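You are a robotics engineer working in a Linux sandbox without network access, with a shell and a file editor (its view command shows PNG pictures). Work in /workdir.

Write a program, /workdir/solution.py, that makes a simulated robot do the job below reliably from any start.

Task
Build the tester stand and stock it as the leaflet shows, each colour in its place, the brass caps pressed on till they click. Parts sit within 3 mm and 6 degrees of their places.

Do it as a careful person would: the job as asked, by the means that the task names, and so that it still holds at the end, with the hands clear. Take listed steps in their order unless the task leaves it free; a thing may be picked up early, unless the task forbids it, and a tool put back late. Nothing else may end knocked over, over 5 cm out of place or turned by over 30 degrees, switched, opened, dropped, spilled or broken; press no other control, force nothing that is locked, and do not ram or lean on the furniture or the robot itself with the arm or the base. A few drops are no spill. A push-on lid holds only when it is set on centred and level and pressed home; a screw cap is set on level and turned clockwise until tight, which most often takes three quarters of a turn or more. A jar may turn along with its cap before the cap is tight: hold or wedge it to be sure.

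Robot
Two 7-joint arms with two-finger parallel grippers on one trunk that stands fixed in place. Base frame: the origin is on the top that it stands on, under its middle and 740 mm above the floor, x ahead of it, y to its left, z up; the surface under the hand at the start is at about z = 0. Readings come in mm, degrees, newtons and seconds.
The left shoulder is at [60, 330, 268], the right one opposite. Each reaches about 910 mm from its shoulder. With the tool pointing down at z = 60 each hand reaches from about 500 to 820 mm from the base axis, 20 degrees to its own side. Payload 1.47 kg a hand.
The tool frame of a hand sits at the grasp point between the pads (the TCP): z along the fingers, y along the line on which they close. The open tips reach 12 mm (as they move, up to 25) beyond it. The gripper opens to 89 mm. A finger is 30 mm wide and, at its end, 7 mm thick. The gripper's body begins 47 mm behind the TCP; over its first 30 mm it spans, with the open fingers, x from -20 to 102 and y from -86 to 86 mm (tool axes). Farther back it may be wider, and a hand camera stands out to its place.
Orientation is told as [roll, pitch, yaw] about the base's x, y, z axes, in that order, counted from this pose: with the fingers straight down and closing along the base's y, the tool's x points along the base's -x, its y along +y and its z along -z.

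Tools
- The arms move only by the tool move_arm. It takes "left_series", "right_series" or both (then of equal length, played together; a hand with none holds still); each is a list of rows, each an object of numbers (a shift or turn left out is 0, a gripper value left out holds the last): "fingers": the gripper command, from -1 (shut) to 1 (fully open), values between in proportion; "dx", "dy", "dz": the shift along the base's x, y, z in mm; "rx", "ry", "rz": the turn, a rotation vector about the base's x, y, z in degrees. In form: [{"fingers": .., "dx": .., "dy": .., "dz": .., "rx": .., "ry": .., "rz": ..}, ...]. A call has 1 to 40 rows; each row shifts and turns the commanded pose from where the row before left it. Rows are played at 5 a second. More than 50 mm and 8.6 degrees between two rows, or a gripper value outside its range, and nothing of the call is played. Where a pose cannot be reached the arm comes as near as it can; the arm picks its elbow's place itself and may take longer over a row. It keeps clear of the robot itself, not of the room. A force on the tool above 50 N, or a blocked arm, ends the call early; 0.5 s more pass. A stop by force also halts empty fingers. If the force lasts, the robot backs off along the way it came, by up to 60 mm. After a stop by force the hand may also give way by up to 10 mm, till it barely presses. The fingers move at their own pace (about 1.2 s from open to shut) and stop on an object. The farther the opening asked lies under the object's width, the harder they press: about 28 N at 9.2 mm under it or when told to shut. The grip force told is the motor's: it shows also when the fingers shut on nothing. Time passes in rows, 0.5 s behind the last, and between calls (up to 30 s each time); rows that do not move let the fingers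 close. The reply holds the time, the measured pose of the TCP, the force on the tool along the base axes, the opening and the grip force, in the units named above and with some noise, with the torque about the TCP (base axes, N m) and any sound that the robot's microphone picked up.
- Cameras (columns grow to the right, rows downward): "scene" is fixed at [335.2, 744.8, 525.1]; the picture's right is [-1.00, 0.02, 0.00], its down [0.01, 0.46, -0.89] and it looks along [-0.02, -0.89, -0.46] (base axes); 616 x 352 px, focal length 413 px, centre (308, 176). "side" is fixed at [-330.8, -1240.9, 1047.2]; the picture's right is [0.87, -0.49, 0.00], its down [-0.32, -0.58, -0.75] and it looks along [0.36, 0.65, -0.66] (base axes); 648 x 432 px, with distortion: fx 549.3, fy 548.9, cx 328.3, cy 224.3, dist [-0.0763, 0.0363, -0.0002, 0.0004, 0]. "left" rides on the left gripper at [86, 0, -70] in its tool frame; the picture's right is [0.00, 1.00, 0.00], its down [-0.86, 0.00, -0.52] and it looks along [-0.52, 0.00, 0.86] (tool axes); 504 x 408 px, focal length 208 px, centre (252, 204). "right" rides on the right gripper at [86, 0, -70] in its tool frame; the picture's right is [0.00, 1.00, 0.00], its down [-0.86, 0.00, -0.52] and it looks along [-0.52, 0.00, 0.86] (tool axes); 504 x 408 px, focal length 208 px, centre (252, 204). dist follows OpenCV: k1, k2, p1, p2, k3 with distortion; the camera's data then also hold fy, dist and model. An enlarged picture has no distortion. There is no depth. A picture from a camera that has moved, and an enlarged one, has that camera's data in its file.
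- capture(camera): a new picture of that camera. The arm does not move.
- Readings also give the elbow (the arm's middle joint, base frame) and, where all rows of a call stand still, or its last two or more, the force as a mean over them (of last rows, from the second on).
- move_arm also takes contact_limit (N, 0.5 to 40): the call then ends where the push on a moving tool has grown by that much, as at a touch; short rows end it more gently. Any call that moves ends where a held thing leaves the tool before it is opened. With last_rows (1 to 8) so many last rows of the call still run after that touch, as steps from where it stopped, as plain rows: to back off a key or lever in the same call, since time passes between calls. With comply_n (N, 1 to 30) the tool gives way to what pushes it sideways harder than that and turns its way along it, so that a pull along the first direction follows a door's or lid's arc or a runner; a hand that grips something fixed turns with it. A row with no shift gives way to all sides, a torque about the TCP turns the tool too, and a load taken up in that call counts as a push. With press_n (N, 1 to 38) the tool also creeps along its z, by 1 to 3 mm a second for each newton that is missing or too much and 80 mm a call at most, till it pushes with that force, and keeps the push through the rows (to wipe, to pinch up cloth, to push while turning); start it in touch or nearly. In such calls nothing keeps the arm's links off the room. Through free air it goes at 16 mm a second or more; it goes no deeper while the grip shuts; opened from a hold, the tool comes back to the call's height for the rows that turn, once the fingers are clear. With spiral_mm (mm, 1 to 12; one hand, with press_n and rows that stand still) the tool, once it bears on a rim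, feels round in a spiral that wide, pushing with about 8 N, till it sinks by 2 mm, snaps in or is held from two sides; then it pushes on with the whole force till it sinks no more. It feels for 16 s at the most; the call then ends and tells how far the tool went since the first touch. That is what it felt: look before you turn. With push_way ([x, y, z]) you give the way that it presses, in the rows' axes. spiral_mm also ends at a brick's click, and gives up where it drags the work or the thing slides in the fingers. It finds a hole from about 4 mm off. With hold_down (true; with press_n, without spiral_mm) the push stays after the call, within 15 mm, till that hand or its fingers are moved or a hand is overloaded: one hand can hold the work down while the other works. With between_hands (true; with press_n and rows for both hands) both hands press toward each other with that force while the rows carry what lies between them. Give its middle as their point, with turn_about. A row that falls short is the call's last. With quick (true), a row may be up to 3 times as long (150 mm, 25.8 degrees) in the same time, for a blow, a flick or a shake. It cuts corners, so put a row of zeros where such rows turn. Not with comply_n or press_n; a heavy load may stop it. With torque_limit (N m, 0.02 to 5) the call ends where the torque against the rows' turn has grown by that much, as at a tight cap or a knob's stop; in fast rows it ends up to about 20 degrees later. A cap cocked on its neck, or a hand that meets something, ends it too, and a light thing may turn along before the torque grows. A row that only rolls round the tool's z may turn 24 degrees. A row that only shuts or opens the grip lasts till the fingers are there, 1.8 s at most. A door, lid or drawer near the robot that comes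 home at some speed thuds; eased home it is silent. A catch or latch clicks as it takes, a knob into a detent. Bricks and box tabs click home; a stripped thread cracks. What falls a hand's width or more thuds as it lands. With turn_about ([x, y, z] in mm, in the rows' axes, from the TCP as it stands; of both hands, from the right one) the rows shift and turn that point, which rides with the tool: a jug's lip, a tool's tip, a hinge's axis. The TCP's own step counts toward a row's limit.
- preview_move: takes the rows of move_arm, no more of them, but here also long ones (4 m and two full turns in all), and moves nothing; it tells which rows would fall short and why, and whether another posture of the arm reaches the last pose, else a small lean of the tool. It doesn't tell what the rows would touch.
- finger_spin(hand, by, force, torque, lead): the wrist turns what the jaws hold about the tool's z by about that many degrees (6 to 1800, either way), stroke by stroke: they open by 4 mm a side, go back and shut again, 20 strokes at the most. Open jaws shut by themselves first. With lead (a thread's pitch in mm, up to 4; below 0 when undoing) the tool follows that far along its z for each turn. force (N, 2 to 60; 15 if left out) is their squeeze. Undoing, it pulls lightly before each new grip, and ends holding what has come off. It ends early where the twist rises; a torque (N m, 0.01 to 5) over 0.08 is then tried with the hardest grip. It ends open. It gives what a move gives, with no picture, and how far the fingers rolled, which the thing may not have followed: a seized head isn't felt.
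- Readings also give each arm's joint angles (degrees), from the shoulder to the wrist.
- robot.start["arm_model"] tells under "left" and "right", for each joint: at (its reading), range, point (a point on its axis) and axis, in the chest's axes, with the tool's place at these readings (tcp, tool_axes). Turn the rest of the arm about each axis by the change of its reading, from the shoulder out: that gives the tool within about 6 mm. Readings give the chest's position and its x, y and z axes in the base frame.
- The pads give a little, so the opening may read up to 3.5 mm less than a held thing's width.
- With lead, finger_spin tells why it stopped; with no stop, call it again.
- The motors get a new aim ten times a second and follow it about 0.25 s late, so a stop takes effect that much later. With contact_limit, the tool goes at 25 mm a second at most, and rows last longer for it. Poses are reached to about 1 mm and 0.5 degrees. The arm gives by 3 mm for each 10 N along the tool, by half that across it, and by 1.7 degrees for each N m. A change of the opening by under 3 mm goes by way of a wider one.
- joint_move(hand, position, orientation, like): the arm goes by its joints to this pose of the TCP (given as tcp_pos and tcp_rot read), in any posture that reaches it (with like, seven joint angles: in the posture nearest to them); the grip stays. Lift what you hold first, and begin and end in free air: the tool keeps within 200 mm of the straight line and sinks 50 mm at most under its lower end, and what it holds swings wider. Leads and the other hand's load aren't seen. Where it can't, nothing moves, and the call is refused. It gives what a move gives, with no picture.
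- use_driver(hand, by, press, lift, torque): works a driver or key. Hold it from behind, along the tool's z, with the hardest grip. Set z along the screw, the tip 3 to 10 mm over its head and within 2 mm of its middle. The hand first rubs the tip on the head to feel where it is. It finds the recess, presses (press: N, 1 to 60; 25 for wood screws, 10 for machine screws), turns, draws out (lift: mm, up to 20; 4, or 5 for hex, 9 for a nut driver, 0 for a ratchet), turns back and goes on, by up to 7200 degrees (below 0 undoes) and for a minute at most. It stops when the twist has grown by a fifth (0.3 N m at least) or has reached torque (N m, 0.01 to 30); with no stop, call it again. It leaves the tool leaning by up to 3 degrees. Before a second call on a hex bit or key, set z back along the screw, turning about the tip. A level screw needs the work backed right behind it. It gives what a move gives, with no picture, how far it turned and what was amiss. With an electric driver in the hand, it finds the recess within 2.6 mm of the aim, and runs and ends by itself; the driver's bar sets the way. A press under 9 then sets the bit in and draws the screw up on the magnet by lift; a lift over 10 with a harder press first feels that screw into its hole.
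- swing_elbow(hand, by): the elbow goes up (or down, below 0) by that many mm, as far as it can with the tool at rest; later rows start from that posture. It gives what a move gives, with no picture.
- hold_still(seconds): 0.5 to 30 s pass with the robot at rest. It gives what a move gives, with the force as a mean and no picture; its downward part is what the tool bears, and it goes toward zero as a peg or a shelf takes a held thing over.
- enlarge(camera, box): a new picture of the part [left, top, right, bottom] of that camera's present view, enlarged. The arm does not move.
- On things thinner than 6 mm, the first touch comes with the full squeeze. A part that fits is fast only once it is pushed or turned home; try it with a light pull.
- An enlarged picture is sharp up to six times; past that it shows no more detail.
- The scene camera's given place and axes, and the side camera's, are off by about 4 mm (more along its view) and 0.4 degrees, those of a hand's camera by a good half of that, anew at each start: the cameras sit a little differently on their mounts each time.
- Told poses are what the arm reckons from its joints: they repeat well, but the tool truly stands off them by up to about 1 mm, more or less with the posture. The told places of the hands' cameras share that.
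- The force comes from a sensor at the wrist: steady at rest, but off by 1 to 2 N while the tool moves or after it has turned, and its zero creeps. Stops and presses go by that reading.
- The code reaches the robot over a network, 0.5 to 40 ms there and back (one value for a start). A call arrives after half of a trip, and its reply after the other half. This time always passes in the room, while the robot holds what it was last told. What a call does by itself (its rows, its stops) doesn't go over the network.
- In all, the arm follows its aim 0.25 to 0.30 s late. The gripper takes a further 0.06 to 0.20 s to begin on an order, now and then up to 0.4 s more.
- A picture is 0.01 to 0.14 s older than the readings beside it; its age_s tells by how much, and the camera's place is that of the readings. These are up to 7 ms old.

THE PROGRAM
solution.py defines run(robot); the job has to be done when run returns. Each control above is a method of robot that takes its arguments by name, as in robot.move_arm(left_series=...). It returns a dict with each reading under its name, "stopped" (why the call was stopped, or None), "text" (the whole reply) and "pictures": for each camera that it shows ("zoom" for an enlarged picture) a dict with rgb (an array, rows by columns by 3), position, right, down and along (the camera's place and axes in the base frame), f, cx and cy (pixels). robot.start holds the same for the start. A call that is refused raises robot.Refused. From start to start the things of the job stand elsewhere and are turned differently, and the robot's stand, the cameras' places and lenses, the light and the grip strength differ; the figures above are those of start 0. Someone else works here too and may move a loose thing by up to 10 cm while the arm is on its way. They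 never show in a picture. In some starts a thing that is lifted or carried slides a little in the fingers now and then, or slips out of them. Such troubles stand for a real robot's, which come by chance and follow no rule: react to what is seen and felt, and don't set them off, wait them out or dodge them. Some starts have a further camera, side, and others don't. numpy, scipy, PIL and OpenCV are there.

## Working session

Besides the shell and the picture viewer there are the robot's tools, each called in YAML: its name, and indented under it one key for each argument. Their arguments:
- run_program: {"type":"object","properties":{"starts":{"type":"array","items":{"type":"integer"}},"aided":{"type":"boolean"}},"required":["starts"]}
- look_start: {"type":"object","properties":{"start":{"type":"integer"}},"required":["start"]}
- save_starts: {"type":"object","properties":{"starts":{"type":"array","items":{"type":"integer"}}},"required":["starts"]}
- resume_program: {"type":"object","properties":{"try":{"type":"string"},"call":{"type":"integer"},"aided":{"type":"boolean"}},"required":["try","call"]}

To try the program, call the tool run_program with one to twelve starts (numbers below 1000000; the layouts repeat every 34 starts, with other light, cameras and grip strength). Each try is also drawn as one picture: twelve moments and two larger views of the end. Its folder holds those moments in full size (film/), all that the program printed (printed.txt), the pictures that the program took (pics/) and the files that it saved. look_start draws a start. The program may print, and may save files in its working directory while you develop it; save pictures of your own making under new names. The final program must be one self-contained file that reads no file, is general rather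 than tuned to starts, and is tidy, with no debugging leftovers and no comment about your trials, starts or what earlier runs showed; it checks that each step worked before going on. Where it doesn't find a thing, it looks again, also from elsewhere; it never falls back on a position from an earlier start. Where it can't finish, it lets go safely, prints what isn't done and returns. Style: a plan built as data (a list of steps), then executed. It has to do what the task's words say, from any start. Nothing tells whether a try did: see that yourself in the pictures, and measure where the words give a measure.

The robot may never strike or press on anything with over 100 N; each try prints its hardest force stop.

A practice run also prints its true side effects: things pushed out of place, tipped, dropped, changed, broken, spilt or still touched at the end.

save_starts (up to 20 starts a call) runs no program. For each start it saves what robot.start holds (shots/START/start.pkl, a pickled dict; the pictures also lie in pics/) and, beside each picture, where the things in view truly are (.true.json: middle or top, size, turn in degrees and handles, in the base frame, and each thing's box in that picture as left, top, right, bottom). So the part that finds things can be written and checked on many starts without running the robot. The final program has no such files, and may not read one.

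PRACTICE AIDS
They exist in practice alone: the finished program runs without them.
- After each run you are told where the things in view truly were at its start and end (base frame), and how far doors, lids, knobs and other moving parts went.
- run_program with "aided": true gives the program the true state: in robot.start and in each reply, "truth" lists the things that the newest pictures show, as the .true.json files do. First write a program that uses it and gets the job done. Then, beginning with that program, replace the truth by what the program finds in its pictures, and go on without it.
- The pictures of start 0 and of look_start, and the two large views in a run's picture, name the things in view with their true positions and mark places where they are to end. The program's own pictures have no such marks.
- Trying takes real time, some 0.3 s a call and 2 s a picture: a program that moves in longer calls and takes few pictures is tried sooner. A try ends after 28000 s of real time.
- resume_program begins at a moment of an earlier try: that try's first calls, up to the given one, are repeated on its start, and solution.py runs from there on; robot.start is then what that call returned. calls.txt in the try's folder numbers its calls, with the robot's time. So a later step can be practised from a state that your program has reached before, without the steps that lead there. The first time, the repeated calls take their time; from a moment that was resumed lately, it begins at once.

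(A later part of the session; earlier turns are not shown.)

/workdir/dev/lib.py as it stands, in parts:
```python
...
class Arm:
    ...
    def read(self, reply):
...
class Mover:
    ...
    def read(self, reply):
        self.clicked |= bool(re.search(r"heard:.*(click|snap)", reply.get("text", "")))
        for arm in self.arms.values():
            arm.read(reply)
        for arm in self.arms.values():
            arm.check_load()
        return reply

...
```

run_program:
  starts: [204,205,206,207,208,209,210,211,212,226,228,230]

```text
start 204: the program ran to its end; ended at 848 s after 526 calls; force stops 0; side effects: none; picture: runs/042_start204/film.png
truly, at the start (base frame, mm): tester stand base middle [292.0, -267.0, 13.0], turned -7.0 degrees; shelf cheek middle [235.0, -494.0, 49.0], turned -91.0 degrees; forked post middle [455.0, -499.0, 120.0], turned -91.0 degrees; shelf cheek middle [320.0, -496.0, 49.0], turned -91.0 degrees; forked post middle [456.0, -444.0, 120.0], turned -91.0 degrees; bottle shelf middle [274.0, -684.0, 16.0], turned 28.0 degrees; header sign middle [338.0, -551.0, 35.0], turned -1.0 degrees; purple serum tester middle [268.0, 249.0, 48.0], turned 44.0 degrees; purple cream tester middle [310.0, -96.0, 20.0], turned 43.0 degrees; purple name plate middle [331.0, -438.0, 26.0], turned -91.0 degrees; pink serum tester middle [337.0, 105.0, 57.0], turned -32.0 degrees; pink cream tester middle [261.0, -15.0, 29.0], turned -43.0 degrees; pink name plate middle [221.0, -436.0, 26.0], turned -91.0 degrees; green serum tester middle [442.0, -114.0, 48.0], turned 42.0 degrees; green cream tester middle [405.0, 253.0, 20.0], turned 35.0 degrees; green name plate middle [386.0, -440.0, 26.0], turned -91.0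 degrees
truly, at the end (base frame, mm): tester stand base middle [292.0, -267.0, 13.0], turned -7.0 degrees; shelf cheek middle [164.0, -225.0, 50.0], turned -7.0 degrees; forked post middle [409.0, -210.0, 121.0], turned 173.0 degrees; shelf cheek middle [426.0, -256.0, 50.0], turned 173.0 degrees; forked post middle [191.0, -184.0, 121.0], turned -7.0 degrees; bottle shelf middle [296.0, -240.0, 80.0], turned 173.0 degrees; header sign middle [301.0, -197.0, 192.0], turned 173.0 degrees; purple serum tester middle [203.0, -230.0, 123.0], turned -170.0 degrees; purple cream tester middle [196.0, -288.0, 30.0], turned -9.0 degrees; purple name plate middle [192.0, -328.0, 27.0], turned -7.0 degrees; pink serum tester middle [265.0, -236.0, 123.0], turned 143.0 degrees; pink cream tester middle [257.0, -295.0, 30.0], turned -133.0 degrees; pink name plate middle [253.0, -334.0, 27.0], turned 173.0 degrees; green serum tester middle [326.0, -244.0, 123.0], turned -87.0 degrees; green cream tester middle [319.0, -302.0, 30.0], turned 20.0 degrees; green name plate middle [315.0, -342.0, 27.0], turned -7.0 degrees
The stand is built and stocked.

start 205: the program ran to its end; ended at 1015 s after 597 calls; force stops 0; side effects: none; picture: runs/042_start205/film.png
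truly, at the start (base frame, mm): tester stand base middle [280.0, -220.0, 13.0], turned -90.0 degrees; shelf cheek middle [240.0, -495.0, 49.0], turned -90.0 degrees; forked post middle [460.0, -495.0, 120.0], turned -90.0 degrees; shelf cheek middle [325.0, -495.0, 49.0], turned -90.0 degrees; forked post middle [460.0, -440.0, 120.0], turned -90.0 degrees; bottle shelf middle [402.0, -681.0, 16.0], turned 14.0 degrees; header sign middle [345.0, -550.0, 35.0], turned 0.0 degrees; purple serum tester middle [117.0, 65.0, 48.0], turned -59.0 degrees; purple cream tester middle [142.0, -38.0, 20.0], turned 125.0 degrees; purple name plate middle [335.0, -437.0, 26.0], turned -90.0 degrees; pink serum tester middle [330.0, 288.0, 48.0], turned -73.0 degrees; pink cream tester middle [406.0, -26.0, 29.0], turned -19.0 degrees; pink name plate middle [225.0, -437.0, 26.0], turned -90.0 degrees; green serum tester middle [66.0, -88.0, 48.0], turned 1.0 degrees; green cream tester middle [347.0, 157.0, 29.0], turned -104.0 degrees; green name plate middle [390.0, -437.0, 26.0], turned -90.0 degrees
truly, at the end (base frame, mm): tester stand base middle [280.0, -220.0, 13.0], turned -90.0 degrees; shelf cheek middle [306.0, -352.0, 50.0], turned -90.0 degrees; forked post middle [350.0, -330.0, 121.0], turned 90.0 degrees; shelf cheek middle [306.0, -88.0, 50.0], turned -90.0 degrees; forked post middle [350.0, -110.0, 121.0], turned -90.0 degrees; bottle shelf middle [307.0, -220.0, 80.0], turned -90.0 degrees; header sign middle [350.0, -219.0, 192.0], turned -90.0 degrees; purple serum tester middle [307.0, -127.0, 123.0], turned 119.0 degrees; purple cream tester middle [249.0, -127.0, 30.0], turned -83.0 degrees; purple name plate middle [208.0, -127.0, 27.0], turned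 -90.0 degrees; pink serum tester middle [308.0, -189.0, 123.0], turned -11.0 degrees; pink cream tester middle [248.0, -189.0, 30.0], turned 71.0 degrees; pink name plate middle [208.0, -189.0, 27.0], turned -90.0 degrees; green serum tester middle [307.0, -252.0, 123.0], turned -32.0 degrees; green cream tester middle [248.0, -252.0, 30.0], turned 93.0 degrees; green name plate middle [208.0, -251.0, 27.0], turned -90.0 degrees
shelf at +0 mm: the shelf slipped out of the fingers
pink cream jar at -31 mm: the pink cream jar slipped out of the fingers
The stand is built and stocked.

start 206: the program ran to its end; ended at 904 s after 536 calls; force stops 0; side effects: none; picture: runs/042_start206/film.png
truly, at the start (base frame, mm): tester stand base middle [415.0, -183.0, 13.0], turned 179.0 degrees; shelf cheek middle [240.0, -395.0, 49.0], turned -90.0 degrees; forked post middle [460.0, -395.0, 120.0], turned -90.0 degrees; shelf cheek middle [325.0, -395.0, 49.0], turned -90.0 degrees; forked post middle [460.0, -340.0, 120.0], turned -90.0 degrees; bottle shelf middle [378.0, -636.0, 10.0], turned -26.0 degrees; header sign middle [345.0, -450.0, 35.0], turned 0.0 degrees; purple serum tester middle [211.0, 157.0, 57.0], turned 77.0 degrees; purple cream tester middle [118.0, 193.0, 20.0], turned -121.0 degrees; purple name plate middle [335.0, -337.0, 26.0], turned -90.0 degrees; pink serum tester middle [234.0, 262.0, 57.0], turned 72.0 degrees; pink cream tester middle [132.0, -61.0, 20.0], turned 107.0 degrees; pink name plate middle [225.0, -337.0, 26.0], turned -90.0 degrees; green serum tester middle [191.0, 90.0, 57.0], turned -29.0 degrees; green cream tester middle [429.0, 144.0, 29.0], turned 85.0 degrees; green name plate middle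 [390.0, -337.0, 26.0], turned -90.0 degrees
truly, at the end (base frame, mm): tester stand base middle [415.0, -183.0, 13.0], turned 179.0 degrees; shelf cheek middle [283.0, -206.0, 50.0], turned -1.0 degrees; forked post middle [524.0, -256.0, 121.0], turned -1.0 degrees; shelf cheek middle [547.0, -212.0, 50.0], turned 179.0 degrees; forked post middle [304.0, -251.0, 121.0], turned -1.0 degrees; bottle shelf middle [416.0, -208.0, 80.0], turned -1.0 degrees; header sign middle [415.0, -253.0, 192.0], turned -1.0 degrees; purple serum tester middle [509.0, -210.0, 123.0], turned -95.0 degrees; purple cream tester middle [508.0, -153.0, 30.0], turned 4.0 degrees; purple name plate middle [510.0, -113.0, 27.0], turned -1.0 degrees; pink serum tester middle [447.0, -209.0, 123.0], turned 21.0 degrees; pink cream tester middle [447.0, -152.0, 30.0], turned -119.0 degrees; pink name plate middle [448.0, -112.0, 27.0], turned -1.0 degrees; green serum tester middle [384.0, -208.0, 123.0], turned -94.0 degrees; green cream tester middle [385.0, -151.0, 30.0], turned 169.0 degrees; green name plate middle [386.0, -110.0, 27.0], turned 179.0 degrees
The stand is built and stocked.

start 207: the program ran to its end; ended at 1004 s after 622 calls; force stops 0; side effects: none; picture: runs/042_start207/film.png
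truly, at the start (base frame, mm): tester stand base middle [222.0, -107.0, 13.0], turned -95.0 degrees; shelf cheek middle [211.0, -392.0, 49.0], turned -94.0 degrees; forked post middle [430.0, -407.0, 120.0], turned -94.0 degrees; shelf cheek middle [296.0, -398.0, 49.0], turned -94.0 degrees; forked post middle [434.0, -352.0, 120.0], turned -94.0 degrees; bottle shelf middle [215.0, -515.0, 19.0], turned -5.0 degrees; header sign middle [312.0, -454.0, 35.0], turned -4.0 degrees; purple serum tester middle [155.0, 196.0, 57.0], turned 149.0 degrees; purple cream tester middle [34.0, 167.0, 20.0], turned -25.0 degrees; purple name plate middle [310.0, -340.0, 26.0], turned -94.0 degrees; pink serum tester middle [418.0, 354.0, 15.0], turned -179.0 degrees; pink cream tester middle [377.0, -111.0, 20.0], turned -4.0 degrees; pink name plate middle [200.0, -333.0, 26.0], turned -94.0 degrees; green serum tester middle [438.0, -185.0, 48.0], turned 104.0 degrees; green cream tester middle [243.0, 174.0, 29.0], turned 143.0 degrees; green name plate middle [365.0, -344.0, 26.0], turned -94.0 degrees
truly, at the end (base frame, mm): tester stand base middle [222.0, -107.0, 13.0], turned -95.0 degrees; shelf cheek middle [237.0, -241.0, 50.0], turned 85.0 degrees; forked post middle [283.0, -224.0, 121.0], turned 85.0 degrees; shelf cheek middle [260.0, 22.0, 50.0], turned 85.0 degrees; forked post middle [302.0, -4.0, 121.0], turned -95.0 degrees; bottle shelf middle [249.0, -110.0, 80.0], turned -95.0 degrees; header sign middle [293.0, -113.0, 192.0], turned 85.0 degrees; purple serum tester middle [256.0, -18.0, 123.0], turned 164.0 degrees; purple cream tester middle [199.0, -12.0, 30.0], turned -64.0 degrees; purple name plate middle [159.0, -8.0, 27.0], turned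 -95.0 degrees; pink serum tester middle [251.0, -79.0, 123.0], turned -83.0 degrees; pink cream tester middle [193.0, -73.0, 30.0], turned 166.0 degrees; pink name plate middle [154.0, -71.0, 27.0], turned 85.0 degrees; green serum tester middle [246.0, -141.0, 123.0], turned 30.0 degrees; green cream tester middle [188.0, -135.0, 30.0], turned -62.0 degrees; green name plate middle [148.0, -132.0, 27.0], turned -95.0 degrees
yellow cream jar at +93 mm: the left arm does not get through
The stand is built and stocked.

start 208: the program ran to its end; ended at 1001 s after 627 calls; force stops 0; side effects: none; picture: runs/042_start208/film.png
truly, at the start (base frame, mm): tester stand base middle [228.0, -71.0, 13.0], turned -92.0 degrees; shelf cheek middle [194.0, -343.0, 49.0], turned -95.0 degrees; forked post middle [413.0, -361.0, 120.0], turned -95.0 degrees; shelf cheek middle [279.0, -350.0, 49.0], turned -95.0 degrees; forked post middle [418.0, -306.0, 120.0], turned -95.0 degrees; bottle shelf middle [283.0, -575.0, 15.0], turned 21.0 degrees; header sign middle [294.0, -406.0, 35.0], turned -5.0 degrees; purple serum tester middle [274.0, 229.0, 57.0], turned 162.0 degrees; purple cream tester middle [92.0, 76.0, 20.0], turned -3.0 degrees; purple name plate middle [294.0, -293.0, 26.0], turned -95.0 degrees; pink serum tester middle [334.0, 334.0, 57.0], turned 19.0 degrees; pink cream tester middle [270.0, 304.0, 29.0], turned 79.0 degrees; pink name plate middle [184.0, -284.0, 26.0], turned -95.0 degrees; green serum tester middle [348.0, 173.0, 57.0], turned 92.0 degrees; green cream tester middle [196.0, 302.0, 29.0], turned -160.0 degrees; green name plate middle [348.0, -297.0, 26.0], turned -95.0 degrees
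truly, at the end (base frame, mm): tester stand base middle [228.0, -71.0, 13.0], turned -92.0 degrees; shelf cheek middle [251.0, -204.0, 50.0], turned -92.0 degrees; forked post middle [302.0, 36.0, 121.0], turned 89.0 degrees; shelf cheek middle [258.0, 60.0, 50.0], turned 88.0 degrees; forked post middle [295.0, -184.0, 121.0], turned -92.0 degrees; bottle shelf middle [255.0, -72.0, 80.0], turned -92.0 degrees; header sign middle [299.0, -73.0, 192.0], turned -92.0 degrees; purple serum tester middle [258.0, 21.0, 123.0], turned -130.0 degrees; purple cream tester middle [200.0, 23.0, 30.0], turned -14.0 degrees; purple name plate middle [159.0, 23.0, 27.0], turned -92.0 degrees; pink serum tester middle [257.0, -41.0, 123.0], turned -71.0 degrees; pink cream tester middle [198.0, -39.0, 30.0], turned -76.0 degrees; pink name plate middle [158.0, -38.0, 27.0], turned -92.0 degrees; green serum tester middle [254.0, -104.0, 123.0], turned -24.0 degrees; green cream tester middle [195.0, -101.0, 30.0], turned -10.0 degrees; green name plate middle [155.0, -101.0, 27.0], turned -92.0 degrees
shelf at +0 mm: the shelf is not where it was
The stand is built and stocked.

start 209: the program ran to its end; ended at 911 s after 555 calls; force stops 0; side effects: none; picture: runs/042_start209/film.png
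truly, at the start (base frame, mm): tester stand base middle [262.0, -122.0, 13.0], turned -90.0 degrees; shelf cheek middle [240.0, -395.0, 49.0], turned -90.0 degrees; forked post middle [460.0, -395.0, 120.0], turned -90.0 degrees; shelf cheek middle [325.0, -395.0, 49.0], turned -90.0 degrees; forked post middle [460.0, -340.0, 120.0], turned -90.0 degrees; bottle shelf middle [377.0, -566.0, 17.0], turned -24.0 degrees; header sign middle [345.0, -450.0, 35.0], turned 0.0 degrees; purple serum tester middle [328.0, 198.0, 57.0], turned 125.0 degrees; purple cream tester middle [225.0, 415.0, 20.0], turned -7.0 degrees; purple name plate middle [335.0, -337.0, 26.0], turned -90.0 degrees; pink serum tester middle [352.0, 357.0, 48.0], turned 72.0 degrees; pink cream tester middle [367.0, 95.0, 29.0], turned -115.0 degrees; pink name plate middle [225.0, -337.0, 26.0], turned -90.0 degrees; green serum tester middle [561.0, -167.0, 48.0], turned 38.0 degrees; green cream tester middle [139.0, 75.0, 20.0], turned -162.0 degrees; green name plate middle [390.0, -337.0, 26.0], turned -90.0 degrees
truly, at the end (base frame, mm): tester stand base middle [262.0, -122.0, 13.0], turned -90.0 degrees; shelf cheek middle [289.0, -254.0, 50.0], turned 90.0 degrees; forked post middle [333.0, -232.0, 121.0], turned 90.0 degrees; shelf cheek middle [287.0, 11.0, 50.0], turned 90.0 degrees; forked post middle [331.0, -11.0, 121.0], turned -89.0 degrees; bottle shelf middle [289.0, -121.0, 80.0], turned -90.0 degrees; header sign middle [332.0, -121.0, 192.0], turned 91.0 degrees; purple serum tester middle [288.0, -28.0, 123.0], turned -60.0 degrees; purple cream tester middle [228.0, -29.0, 30.0], turned 155.0 degrees; purple name plate middle [189.0, -29.0, 27.0], turned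 90.0 degrees; pink serum tester middle [289.0, -90.0, 123.0], turned 166.0 degrees; pink cream tester middle [229.0, -91.0, 30.0], turned 75.0 degrees; pink name plate middle [190.0, -91.0, 27.0], turned 90.0 degrees; green serum tester middle [289.0, -152.0, 123.0], turned 80.0 degrees; green cream tester middle [230.0, -153.0, 30.0], turned 27.0 degrees; green name plate middle [190.0, -153.0, 27.0], turned -90.0 degrees
forked post at -110 mm: the forked post slipped out of the fingers
The stand is built and stocked.

start 210: the program ran to its end; ended at 975 s after 599 calls; force stops 0; side effects: none; picture: runs/042_start210/film.png
truly, at the start (base frame, mm): tester stand base middle [274.0, -233.0, 13.0], turned -93.0 degrees; shelf cheek middle [240.0, -495.0, 49.0], turned -90.0 degrees; forked post middle [460.0, -495.0, 120.0], turned -90.0 degrees; shelf cheek middle [325.0, -495.0, 49.0], turned -90.0 degrees; forked post middle [460.0, -440.0, 120.0], turned -90.0 degrees; bottle shelf middle [367.0, -616.0, 19.0], turned 6.0 degrees; header sign middle [345.0, -550.0, 35.0], turned 0.0 degrees; purple serum tester middle [233.0, 51.0, 57.0], turned -100.0 degrees; purple cream tester middle [137.0, 196.0, 20.0], turned 65.0 degrees; purple name plate middle [335.0, -437.0, 26.0], turned -90.0 degrees; pink serum tester middle [98.0, 126.0, 48.0], turned -89.0 degrees; pink cream tester middle [121.0, -29.0, 20.0], turned 167.0 degrees; pink name plate middle [225.0, -437.0, 26.0], turned -90.0 degrees; green serum tester middle [416.0, -166.0, 48.0], turned -36.0 degrees; green cream tester middle [302.0, 29.0, 29.0], turned -22.0 degrees; green name plate middle [390.0, -437.0, 26.0], turned -90.0 degrees
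truly, at the end (base frame, mm): tester stand base middle [274.0, -233.0, 13.0], turned -93.0 degrees; shelf cheek middle [292.0, -366.0, 50.0], turned -93.0 degrees; forked post middle [337.0, -347.0, 121.0], turned -93.0 degrees; shelf cheek middle [308.0, -102.0, 50.0], turned -93.0 degrees; forked post middle [350.0, -127.0, 121.0], turned -93.0 degrees; bottle shelf middle [300.0, -234.0, 80.0], turned 87.0 degrees; header sign middle [344.0, -237.0, 192.0], turned -93.0 degrees; purple serum tester middle [306.0, -140.0, 123.0], turned 61.0 degrees; purple cream tester middle [246.0, -138.0, 30.0], turned -108.0 degrees; purple name plate middle [208.0, -135.0, 27.0], turned -93.0 degrees; pink serum tester middle [302.0, -203.0, 123.0], turned -17.0 degrees; pink cream tester middle [243.0, -200.0, 30.0], turned -69.0 degrees; pink name plate middle [204.0, -198.0, 27.0], turned -93.0 degrees; green serum tester middle [299.0, -265.0, 123.0], turned -27.0 degrees; green cream tester middle [240.0, -262.0, 30.0], turned 139.0 degrees; green name plate middle [200.0, -259.0, 27.0], turned -93.0 degrees
green cream jar at +31 mm: the green cream jar slipped out of the fingers
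The stand is built and stocked.

start 211: the program ran to its end; ended at 1183 s after 667 calls; force stops 0; side effects: none; picture: runs/042_start211/film.png
truly, at the start (base frame, mm): tester stand base middle [219.0, -110.0, 13.0], turned 8.0 degrees; shelf cheek middle [234.0, -394.0, 49.0], turned -91.0 degrees; forked post middle [454.0, -399.0, 120.0], turned -91.0 degrees; shelf cheek middle [319.0, -396.0, 49.0], turned -91.0 degrees; forked post middle [455.0, -344.0, 120.0], turned -91.0 degrees; bottle shelf middle [382.0, -543.0, 19.0], turned -165.0 degrees; header sign middle [338.0, -451.0, 35.0], turned -1.0 degrees; purple serum tester middle [495.0, 190.0, 39.0], turned -91.0 degrees; purple cream tester middle [357.0, 68.0, 29.0], turned 9.0 degrees; purple name plate middle [330.0, -338.0, 26.0], turned -91.0 degrees; pink serum tester middle [378.0, 135.0, 57.0], turned 76.0 degrees; pink cream tester middle [523.0, -121.0, 20.0], turned 49.0 degrees; pink name plate middle [220.0, -335.0, 26.0], turned -91.0 degrees; green serum tester middle [424.0, -18.0, 48.0], turned 121.0 degrees; green cream tester middle [343.0, 344.0, 20.0], turned 110.0 degrees; green name plate middle [385.0, -339.0, 26.0], turned -91.0 degrees
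truly, at the end (base frame, mm): tester stand base middle [219.0, -110.0, 13.0], turned 8.0 degrees; shelf cheek middle [347.0, -67.0, 50.0], turned 8.0 degrees; forked post middle [319.0, -26.0, 121.0], turned -172.0 degrees; shelf cheek middle [85.0, -103.0, 50.0], turned 8.0 degrees; forked post middle [101.0, -55.0, 121.0], turned -172.0 degrees; bottle shelf middle [216.0, -85.0, 80.0], turned 8.0 degrees; header sign middle [211.0, -40.0, 192.0], turned 8.0 degrees; purple serum tester middle [123.0, -98.0, 123.0], turned 66.0 degrees; purple cream tester middle [131.0, -154.0, 30.0], turned -16.0 degrees; purple name plate middle [137.0, -194.0, 27.0], turned -172.0 degrees; pink serum tester middle [185.0, -90.0, 123.0], turned 94.0 degrees; pink cream tester middle [193.0, -145.0, 30.0], turned -116.0 degrees; pink name plate middle [199.0, -186.0, 27.0], turned -172.0 degrees; green serum tester middle [247.0, -81.0, 123.0], turned -34.0 degrees; green cream tester middle [254.0, -138.0, 30.0], turned 62.0 degrees; green name plate middle [259.0, -178.0, 27.0], turned 7.0 degrees
yellow cream jar at +93 mm: the yellow cream jar slipped out of the fingers
green name plate at +31 mm: the green name plate slipped out of the fingers
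green name plate at +31 mm: the hand does not get down to the green name plate
forked post at +110 mm: the forked post slipped out of the fingers
The stand is built and stocked.

start 212: the program ran to its end; ended at 1067 s after 697 calls; force stops 0; side effects: none; picture: runs/042_start212/film.png
truly, at the start (base frame, mm): tester stand base middle [270.0, 184.0, 13.0], turned -93.0 degrees; shelf cheek middle [240.0, -95.0, 49.0], turned -90.0 degrees; forked post middle [460.0, -95.0, 120.0], turned -90.0 degrees; shelf cheek middle [325.0, -95.0, 49.0], turned -90.0 degrees; forked post middle [460.0, -40.0, 120.0], turned -90.0 degrees; bottle shelf middle [434.0, -328.0, 10.0], turned -16.0 degrees; header sign middle [345.0, -150.0, 35.0], turned 0.0 degrees; purple serum tester middle [223.0, 407.0, 57.0], turned 136.0 degrees; purple cream tester middle [142.0, 555.0, 20.0], turned 37.0 degrees; purple name plate middle [335.0, -37.0, 26.0], turned -90.0 degrees; pink serum tester middle [405.0, 201.0, 48.0], turned -149.0 degrees; pink cream tester middle [378.0, 519.0, 29.0], turned -105.0 degrees; pink name plate middle [225.0, -37.0, 26.0], turned -90.0 degrees; green serum tester middle [472.0, 677.0, 48.0], turned 175.0 degrees; green cream tester middle [237.0, 509.0, 29.0], turned 116.0 degrees; green name plate middle [390.0, -37.0, 26.0], turned -90.0 degrees
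truly, at the end (base frame, mm): tester stand base middle [270.0, 184.0, 13.0], turned -93.0 degrees; shelf cheek middle [289.0, 50.0, 50.0], turned 87.0 degrees; forked post middle [334.0, 70.0, 121.0], turned 86.0 degrees; shelf cheek middle [305.0, 314.0, 50.0], turned -93.0 degrees; forked post middle [347.0, 290.0, 121.0], turned 87.0 degrees; bottle shelf middle [297.0, 182.0, 80.0], turned -93.0 degrees; header sign middle [341.0, 179.0, 192.0], turned -93.0 degrees; purple serum tester middle [303.0, 275.0, 123.0], turned 159.0 degrees; purple cream tester middle [245.0, 279.0, 30.0], turned -61.0 degrees; purple name plate middle [204.0, 281.0, 27.0], turned -94.0 degrees; pink serum tester middle [299.0, 213.0, 123.0], turned -159.0 degrees; pink cream tester middle [240.0, 217.0, 30.0], turned 151.0 degrees; pink name plate middle [201.0, 219.0, 27.0], turned -93.0 degrees; green serum tester middle [295.0, 151.0, 123.0], turned 82.0 degrees; green cream tester middle [236.0, 155.0, 30.0], turned -5.0 degrees; green name plate middle [197.0, 158.0, 27.0], turned -93.0 degrees
The stand is built and stocked.

start 226: the program ran to its end; ended at 933 s after 579 calls; force stops 0; side effects: none; picture: runs/042_start226/film.png
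truly, at the start (base frame, mm): tester stand base middle [256.0, -117.0, 13.0], turned -169.0 degrees; shelf cheek middle [240.0, -395.0, 49.0], turned -90.0 degrees; forked post middle [460.0, -395.0, 120.0], turned -90.0 degrees; shelf cheek middle [325.0, -395.0, 49.0], turned -90.0 degrees; forked post middle [460.0, -340.0, 120.0], turned -90.0 degrees; bottle shelf middle [360.0, -553.0, 18.0], turned 11.0 degrees; header sign middle [345.0, -450.0, 35.0], turned 0.0 degrees; purple serum tester middle [401.0, 342.0, 48.0], turned -6.0 degrees; purple cream tester middle [282.0, 359.0, 20.0], turned -100.0 degrees; purple name plate middle [335.0, -337.0, 26.0], turned -90.0 degrees; pink serum tester middle [436.0, 99.0, 57.0], turned 33.0 degrees; pink cream tester middle [160.0, 52.0, 20.0], turned -117.0 degrees; pink name plate middle [225.0, -337.0, 26.0], turned -90.0 degrees; green serum tester middle [537.0, -204.0, 48.0], turned -80.0 degrees; green cream tester middle [208.0, 208.0, 29.0], turned 59.0 degrees; green name plate middle [390.0, -337.0, 26.0], turned -90.0 degrees
truly, at the end (base frame, mm): tester stand base middle [256.0, -117.0, 13.0], turned -169.0 degrees; shelf cheek middle [132.0, -168.0, 50.0], turned 11.0 degrees; forked post middle [378.0, -165.0, 121.0], turned 11.0 degrees; shelf cheek middle [391.0, -118.0, 50.0], turned 11.0 degrees; forked post middle [162.0, -207.0, 121.0], turned 11.0 degrees; bottle shelf middle [262.0, -143.0, 80.0], turned -169.0 degrees; header sign middle [271.0, -185.0, 192.0], turned 11.0 degrees; purple serum tester middle [354.0, -126.0, 123.0], turned 23.0 degrees; purple cream tester middle [342.0, -68.0, 30.0], turned 49.0 degrees; purple name plate middle [334.0, -28.0, 27.0], turned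 11.0 degrees; pink serum tester middle [293.0, -137.0, 123.0], turned -49.0 degrees; pink cream tester middle [281.0, -80.0, 30.0], turned -31.0 degrees; pink name plate middle [273.0, -40.0, 27.0], turned 11.0 degrees; green serum tester middle [232.0, -149.0, 123.0], turned -23.0 degrees; green cream tester middle [220.0, -92.0, 30.0], turned -170.0 degrees; green name plate middle [213.0, -52.0, 27.0], turned -169.0 degrees
yellow cream jar at +93 mm: the yellow cream jar slipped out of the fingers
The stand is built and stocked.

start 228: the program ran to its end; ended at 1374 s after 767 calls; force stops 0; side effects: none; picture: runs/042_start228/film.png
truly, at the start (base frame, mm): tester stand base middle [263.0, -213.0, 13.0], turned -88.0 degrees; shelf cheek middle [264.0, -501.0, 49.0], turned -89.0 degrees; forked post middle [483.0, -496.0, 120.0], turned -89.0 degrees; shelf cheek middle [348.0, -499.0, 49.0], turned -89.0 degrees; forked post middle [482.0, -441.0, 120.0], turned -89.0 degrees; bottle shelf middle [426.0, -678.0, 17.0], turned 152.0 degrees; header sign middle [370.0, -553.0, 35.0], turned 1.0 degrees; purple serum tester middle [152.0, 131.0, 48.0], turned -133.0 degrees; purple cream tester middle [331.0, 237.0, 20.0], turned -4.0 degrees; purple name plate middle [357.0, -441.0, 26.0], turned -89.0 degrees; pink serum tester middle [252.0, 47.0, 57.0], turned 70.0 degrees; pink cream tester middle [524.0, -174.0, 20.0], turned -67.0 degrees; pink name plate middle [247.0, -443.0, 26.0], turned -89.0 degrees; green serum tester middle [447.0, -138.0, 48.0], turned -23.0 degrees; green cream tester middle [321.0, 71.0, 29.0], turned 72.0 degrees; green name plate middle [412.0, -439.0, 26.0], turned -89.0 degrees
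truly, at the end (base frame, mm): tester stand base middle [263.0, -213.0, 13.0], turned -88.0 degrees; shelf cheek middle [295.0, -343.0, 50.0], turned -88.0 degrees; forked post middle [338.0, -320.0, 121.0], turned -88.0 degrees; shelf cheek middle [285.0, -79.0, 50.0], turned -88.0 degrees; forked post middle [330.0, -100.0, 121.0], turned 92.0 degrees; bottle shelf middle [290.0, -211.0, 80.0], turned -88.0 degrees; header sign middle [334.0, -210.0, 192.0], turned 92.0 degrees; purple serum tester middle [287.0, -118.0, 123.0], turned -124.0 degrees; purple cream tester middle [228.0, -121.0, 30.0], turned -131.0 degrees; purple name plate middle [188.0, -122.0, 27.0], turned -88.0 degrees; pink serum tester middle [290.0, -180.0, 123.0], turned -102.0 degrees; pink cream tester middle [230.0, -184.0, 30.0], turned -100.0 degrees; pink name plate middle [191.0, -184.0, 27.0], turned -88.0 degrees; green serum tester middle [292.0, -242.0, 123.0], turned -6.0 degrees; green cream tester middle [233.0, -245.0, 30.0], turned 178.0 degrees; green name plate middle [193.0, -246.0, 27.0], turned -88.0 degrees
green serum bottle at +31 mm: the green serum bottle slipped out of the fingers
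yellow name plate at +93 mm: the yellow name plate slipped out of the fingers
yellow name plate at +93 mm: there is no way to take the part
yellow name plate at +93 mm: there is no way to take the part
yellow name plate at +93 mm: the yellow name plate does not go in
brass cap at +110 mm: the brass cap is not where it was
The stand is built and stocked.

start 230: the program ran to its end; ended at 922 s after 561 calls; force stops 0; side effects: none; picture: runs/042_start230/film.png
truly, at the start (base frame, mm): tester stand base middle [280.0, -220.0, 13.0], turned -90.0 degrees; shelf cheek middle [246.0, -500.0, 49.0], turned -89.0 degrees; forked post middle [466.0, -494.0, 120.0], turned -89.0 degrees; shelf cheek middle [331.0, -498.0, 49.0], turned -89.0 degrees; forked post middle [465.0, -439.0, 120.0], turned -89.0 degrees; bottle shelf middle [348.0, -644.0, 19.0], turned -175.0 degrees; header sign middle [352.0, -552.0, 35.0], turned 1.0 degrees; purple serum tester middle [428.0, -137.0, 48.0], turned 52.0 degrees; purple cream tester middle [127.0, 157.0, 20.0], turned -46.0 degrees; purple name plate middle [340.0, -439.0, 26.0], turned -89.0 degrees; pink serum tester middle [267.0, 267.0, 48.0], turned 174.0 degrees; pink cream tester middle [255.0, 105.0, 29.0], turned 55.0 degrees; pink name plate middle [230.0, -442.0, 26.0], turned -89.0 degrees; green serum tester middle [79.0, 47.0, 48.0], turned -174.0 degrees; green cream tester middle [433.0, 152.0, 29.0], turned -165.0 degrees; green name plate middle [395.0, -438.0, 26.0], turned -89.0 degrees
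truly, at the end (base frame, mm): tester stand base middle [280.0, -220.0, 13.0], turned -90.0 degrees; shelf cheek middle [306.0, -352.0, 50.0], turned -90.0 degrees; forked post middle [350.0, -330.0, 121.0], turned 90.0 degrees; shelf cheek middle [306.0, -88.0, 50.0], turned -90.0 degrees; forked post middle [350.0, -110.0, 121.0], turned -90.0 degrees; bottle shelf middle [307.0, -220.0, 80.0], turned -90.0 degrees; header sign middle [351.0, -221.0, 192.0], turned -90.0 degrees; purple serum tester middle [308.0, -127.0, 123.0], turned 62.0 degrees; purple cream tester middle [249.0, -127.0, 30.0], turned 131.0 degrees; purple name plate middle [208.0, -127.0, 27.0], turned -90.0 degrees; pink serum tester middle [307.0, -190.0, 123.0], turned 46.0 degrees; pink cream tester middle [248.0, -190.0, 30.0], turned -114.0 degrees; pink name plate middle [208.0, -189.0, 27.0], turned -90.0 degrees; green serum tester middle [306.0, -252.0, 123.0], turned 80.0 degrees; green cream tester middle [249.0, -251.0, 30.0], turned -114.0 degrees; green name plate middle [208.0, -251.0, 27.0], turned -90.0 degrees
The stand is built and stocked.
```

```bash
cd /workdir; cat dev/capcheck.py; cat /tmp/ends.py; ls runs/042_start204; head -c 1500 runs/042_start204/printed.txt
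```

```text
"""Offline: where the caps, posts and yellow parts are in the last four views of a run."""
from resurvey import *
def check(run,x,y,yaw):
    P=sorted((p for p in glob.glob(f'/workdir/runs/{run}/pics/*.png') if '/000_' not in p),key=lambda p:int(p.split('/')[-1].split('_')[0]))
    wides={'left':pic(P[0]),'right':pic(P[1])}
    class R:
        start={f'{h}_{k}':v for h in HANDS for k,v in {'tcp_pos':[300,SIDE[h]*400,400],'tcp_rot':[0,0,0],'joint angles':PARKED,'force':[0,0,0],'width':88.8,'grasp_force':0}.items()}
        def capture(s,camera): return {'pictures':{camera:wides[camera]}}
    b=Builder(R()); b.base.pose=shift(x,y,0)@turn(z=yaw)
    steps=leaflet_steps(COLOURS); free=list(b.parts)
    for st,so in zip(steps,b.seats):
        t=next(t for t in free if (t.kind,t.colour)==(st.kind,st.colour)); free.remove(t); t.socket=so; t.pose=so.pose(); st.thing=t; st.socket=so
    a=min(b.arms.values(),key=lambda a:remoteness(a,b.base.middle())); views=[]
    for p in P[-4:]:
        j=pic(p); u,_,vt=np.linalg.svd(np.c_[j['right'],j['down'],j['along']])
        a.tool=pose(j['position'],u@vt)@inverse(MOUNT)
        views.append(View(j,a,placed(a.tool,hand_solids(40))+placed(a.tool,hand_solids(25))))
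    a.cast=colour_cast([v.rgb for v in views])
    b.calibrate([b.base],views); b.calibrate([b.base],views)
    out=[]
    for st in steps:
        if st.kind in (CAP,POST) or st.colour=='yellow':
            t=st.thing; f=b.fit(t,b.sights(t,views),st.socket.pose(),np.array([3,3,2,1.5,1.5,3.]))
            T=matched(t.kind,f.pose,st.socket.pose())
            d=(apply(T,t.kind.middle)-apply(st.socket.pose(),t.kind.middle))@b.base.pose[:3,:3]
            out.append('%s%+d %s %.0fd e%d'%(t.kind.name.split()[-1],st.seat[0,3],d.round(1).tolist(),gap(T,st.socket.pose())[1],100*f.edges))
    print(run[-3:],'|'.join(out[-4:]),'\n     ','|'.join(out[:-4]),flush=True)
B={'039':{170:(292,-267,-7),171:(280,-220,-90),176:(274,-233,-93),178:(270,184,-93),179:(276,-108,-90),180:(280,-120,-90),181:(506,-273,-9),183:(280,-120,-90),184:(265,-124,-92),185:(280,-20,-90),186:(276,-86,-90),187:(433,-158,-177)},
   '040':{196:(280,-220,-90),188:(282,-124,-84),190:(280,-120,-90),191:(223,-27,-175),193:(274,-119,-91),194:(263,-213,-88),195:(280,-20,-90),197:(263,-186,180),199:(258,-100,173),200:(251,-140,-12),201:(271,178,-85)}}
if __name__=='__main__':
    for s,p in B[sys.argv[1]].items(): check(f'{sys.argv[1]}_start{s}',*p)
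import sys,glob,os
from PIL import Image,ImageDraw
run=sys.argv[1]; starts=sys.argv[3:]; name=sys.argv[2]
W,H=440,356
out=Image.new('RGB',(4*W,len(starts)*H))
for r,s in enumerate(starts):
    fs=sorted(glob.glob(f'runs/{run}_start{s}/pics/*zoom.png'),key=lambda f:int(os.path.basename(f).split('_')[0]))[-4:]
    for i,f in enumerate(fs):
        im=Image.open(f).convert('RGB'); im.thumbnail((W,H),Image.LANCZOS)
        im=im.point(lambda v:int(255*(v/255)**0.7))
        ImageDraw.Draw(im).text((4,4),f'{s} '+os.path.basename(f),fill=(255,255,0))
        out.paste(im,(i*W,r*H))
out.save(name)
calls.txt
film
film.png
pics
printed.txt
solution.py
The stand is built and stocked.
```

```bash
cd /workdir; python3 /tmp/ends.py 042 e1.png 204 205 206 207; python3 /tmp/ends.py 042 e2.png 208 209 210 211; python3 /tmp/ends.py 042 e3.png 212 226 228 230; ls -la e1.png e2.png e3.png
```

```text
-rw-r--r-- 1 agent agent 3766184 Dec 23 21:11 e1.png
-rw-r--r-- 1 agent agent 3672157 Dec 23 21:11 e2.png
-rw-r--r-- 1 agent agent 3619713 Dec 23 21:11 e3.png
```

```bash
cd /workdir/dev; python3 - <<'E'
import re
s=open('capcheck.py').read()
s=s.replace("if __name__","B['042']={204:(292,-267,-7),205:(280,-220,-90),206:(415,-183,179),207:(222,-107,-95),208:(228,-71,-92),209:(262,-122,-90),210:(274,-233,-93),211:(219,-110,8),212:(270,184,-93),226:(256,-117,-169),228:(263,-213,-88),230:(280,-220,-90)}\nif __name__")
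open('capcheck.py','w').write(s)
E
timeout 400 python3 capcheck.py 042
```

```text
204 post-110 [0.4, 0.1, 0.0] 3d e65|post+110 [0.2, 0.0, 0.3] 1d e84|cap-110 [0.4, 0.6, 0.0] 1d e78|cap+110 [0.7, 0.1, -0.2] 2d e74 
      bottle+93 [1.0, 1.0, -1.1] 0d e58|jar+93 [0.3, 0.1, 0.1] 1d e60|plate+93 [0.2, -0.3, 0.0] 1d e80
205 post-110 [-0.6, -0.2, 0.4] 4d e86|post+110 [0.2, -1.3, 1.4] 4d e67|cap-110 [-0.7, -0.2, -0.1] 1d e62|cap+110 [0.6, -1.0, 0.1] 4d e71 
      bottle+93 [-0.5, 1.2, -0.3] 0d e58|jar+93 [0.5, -0.4, -0.6] 0d e60|plate+93 [-0.2, 0.1, -0.1] 1d e73
206 post-110 [-0.6, -0.4, -1.0] 5d e78|post+110 [0.4, 0.2, -0.8] 2d e85|cap-110 [-0.2, 0.0, 0.2] 1d e78|cap+110 [0.4, 0.4, -0.2] 2d e74 
      bottle+93 [-1.3, -0.9, -0.7] 0d e70|jar+93 [0.4, -0.1, -0.6] 1d e65|plate+93 [0.1, 0.2, -0.1] 0d e86
207 post-110 [1.1, -0.2, 1.7] 4d e67|post+110 [1.7, -1.1, -0.0] 3d e79|cap-110 [1.2, -0.2, 0.9] 2d e74|cap+110 [2.7, -0.7, 0.4] 2d e73 
      bottle+93 [1.1, 0.5, -0.3] 1d e57|jar+93 [-0.5, -0.5, -0.2] 1d e59|plate+93 [-0.2, -0.3, -0.2] 0d e79
208 post-110 [0.2, -0.5, -0.7] 4d e80|post+110 [0.1, -0.7, -0.7] 3d e81|cap-110 [-0.2, -0.2, -0.2] 2d e70|cap+110 [0.5, -0.3, -0.1] 2d e69 
      bottle+93 [0.1, 0.4, -0.6] 0d e58|jar+93 [0.2, -0.2, -0.6] 0d e60|plate+93 [0.3, 0.0, -0.4] 0d e71
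209 post-110 [0.4, -0.5, -0.2] 3d e86|post+110 [1.1, -0.8, 1.4] 4d e64|cap-110 [0.1, -1.6, 0.2] 3d e63|cap+110 [2.4, -0.3, -0.1] 3d e73 
      bottle+93 [-0.5, 1.0, -0.8] 0d e55|jar+93 [0.0, 0.3, -0.1] 1d e59|plate+93 [-0.3, -0.3, -0.8] 0d e68
210 post-110 [-0.0, -0.7, -0.0] 4d e74|post+110 [0.4, -0.4, 0.2] 3d e85|cap-110 [-0.4, -0.2, -0.2] 3d e74|cap+110 [0.8, -0.4, 0.1] 3d e63 
      bottle+93 [-0.5, 0.2, -0.5] 0d e50|jar+93 [0.2, -0.2, -0.2] 0d e57|plate+93 [-0.3, -0.2, 0.1] 0d e74
211 post-110 [0.3, 0.2, 0.2] 0d e70|post+110 [-0.4, -1.1, 1.3] 4d e55|cap-110 [-0.4, -0.0, 0.2] 2d e69|cap+110 [-0.3, -0.5, 0.2] 1d e72 
      bottle+93 [0.3, -1.4, -0.5] 0d e54|jar+93 [0.3, -0.7, 0.2] 1d e58|plate+93 [-0.1, 0.1, 0.4] 1d e78
212 post-110 [0.2, -0.6, 0.8] 4d e68|post+110 [-0.4, -0.8, 0.6] 2d e66|cap-110 [-0.9, -0.1, -0.2] 2d e63|cap+110 [-0.7, -0.4, 0.1] 1d e67 
      bottle+93 [-0.8, 0.1, -0.3] 0d e53|jar+93 [0.3, -0.1, -0.2] 1d e61|plate+93 [-0.6, -0.7, -0.2] 0d e76
226 post-110 [-0.6, -0.6, 0.1] 1d e69|post+110 [-0.5, 0.7, 2.0] 1d e72|cap-110 [1.1, 0.3, 1.0] 2d e65|cap+110 [0.5, 0.5, 0.8] 1d e63 
      bottle+93 [-1.6, 0.5, 0.4] 0d e51|jar+93 [0.1, 0.5, 0.4] 1d e61|plate+93 [-0.4, -0.3, 0.7] 0d e82
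228 post-110 [-0.5, -0.4, -0.0] 3d e79|post+110 [0.2, -0.4, -0.1] 3d e73|cap-110 [-0.5, -0.5, 0.1] 2d e71|cap+110 [0.5, 0.0, -0.2] 1d e66 
      bottle+93 [-0.9, 1.2, -0.5] 0d e53|jar+93 [0.1, 0.5, -0.3] 1d e59|plate+93 [-0.4, 0.0, -0.2] 0d e74
230 post-110 [-0.6, -0.0, 0.3] 3d e82|post+110 [-0.3, -0.6, -0.7] 3d e80|cap-110 [-1.0, 0.3, -0.6] 1d e78|cap+110 [0.2, -0.3, 0.1] 2d e76 
      bottle+93 [0.5, 1.1, -0.4] 0d e65|jar+93 [0.7, -0.1, -0.6] 1d e64|plate+93 [0.1, 0.2, 0.4] 0d e80
```

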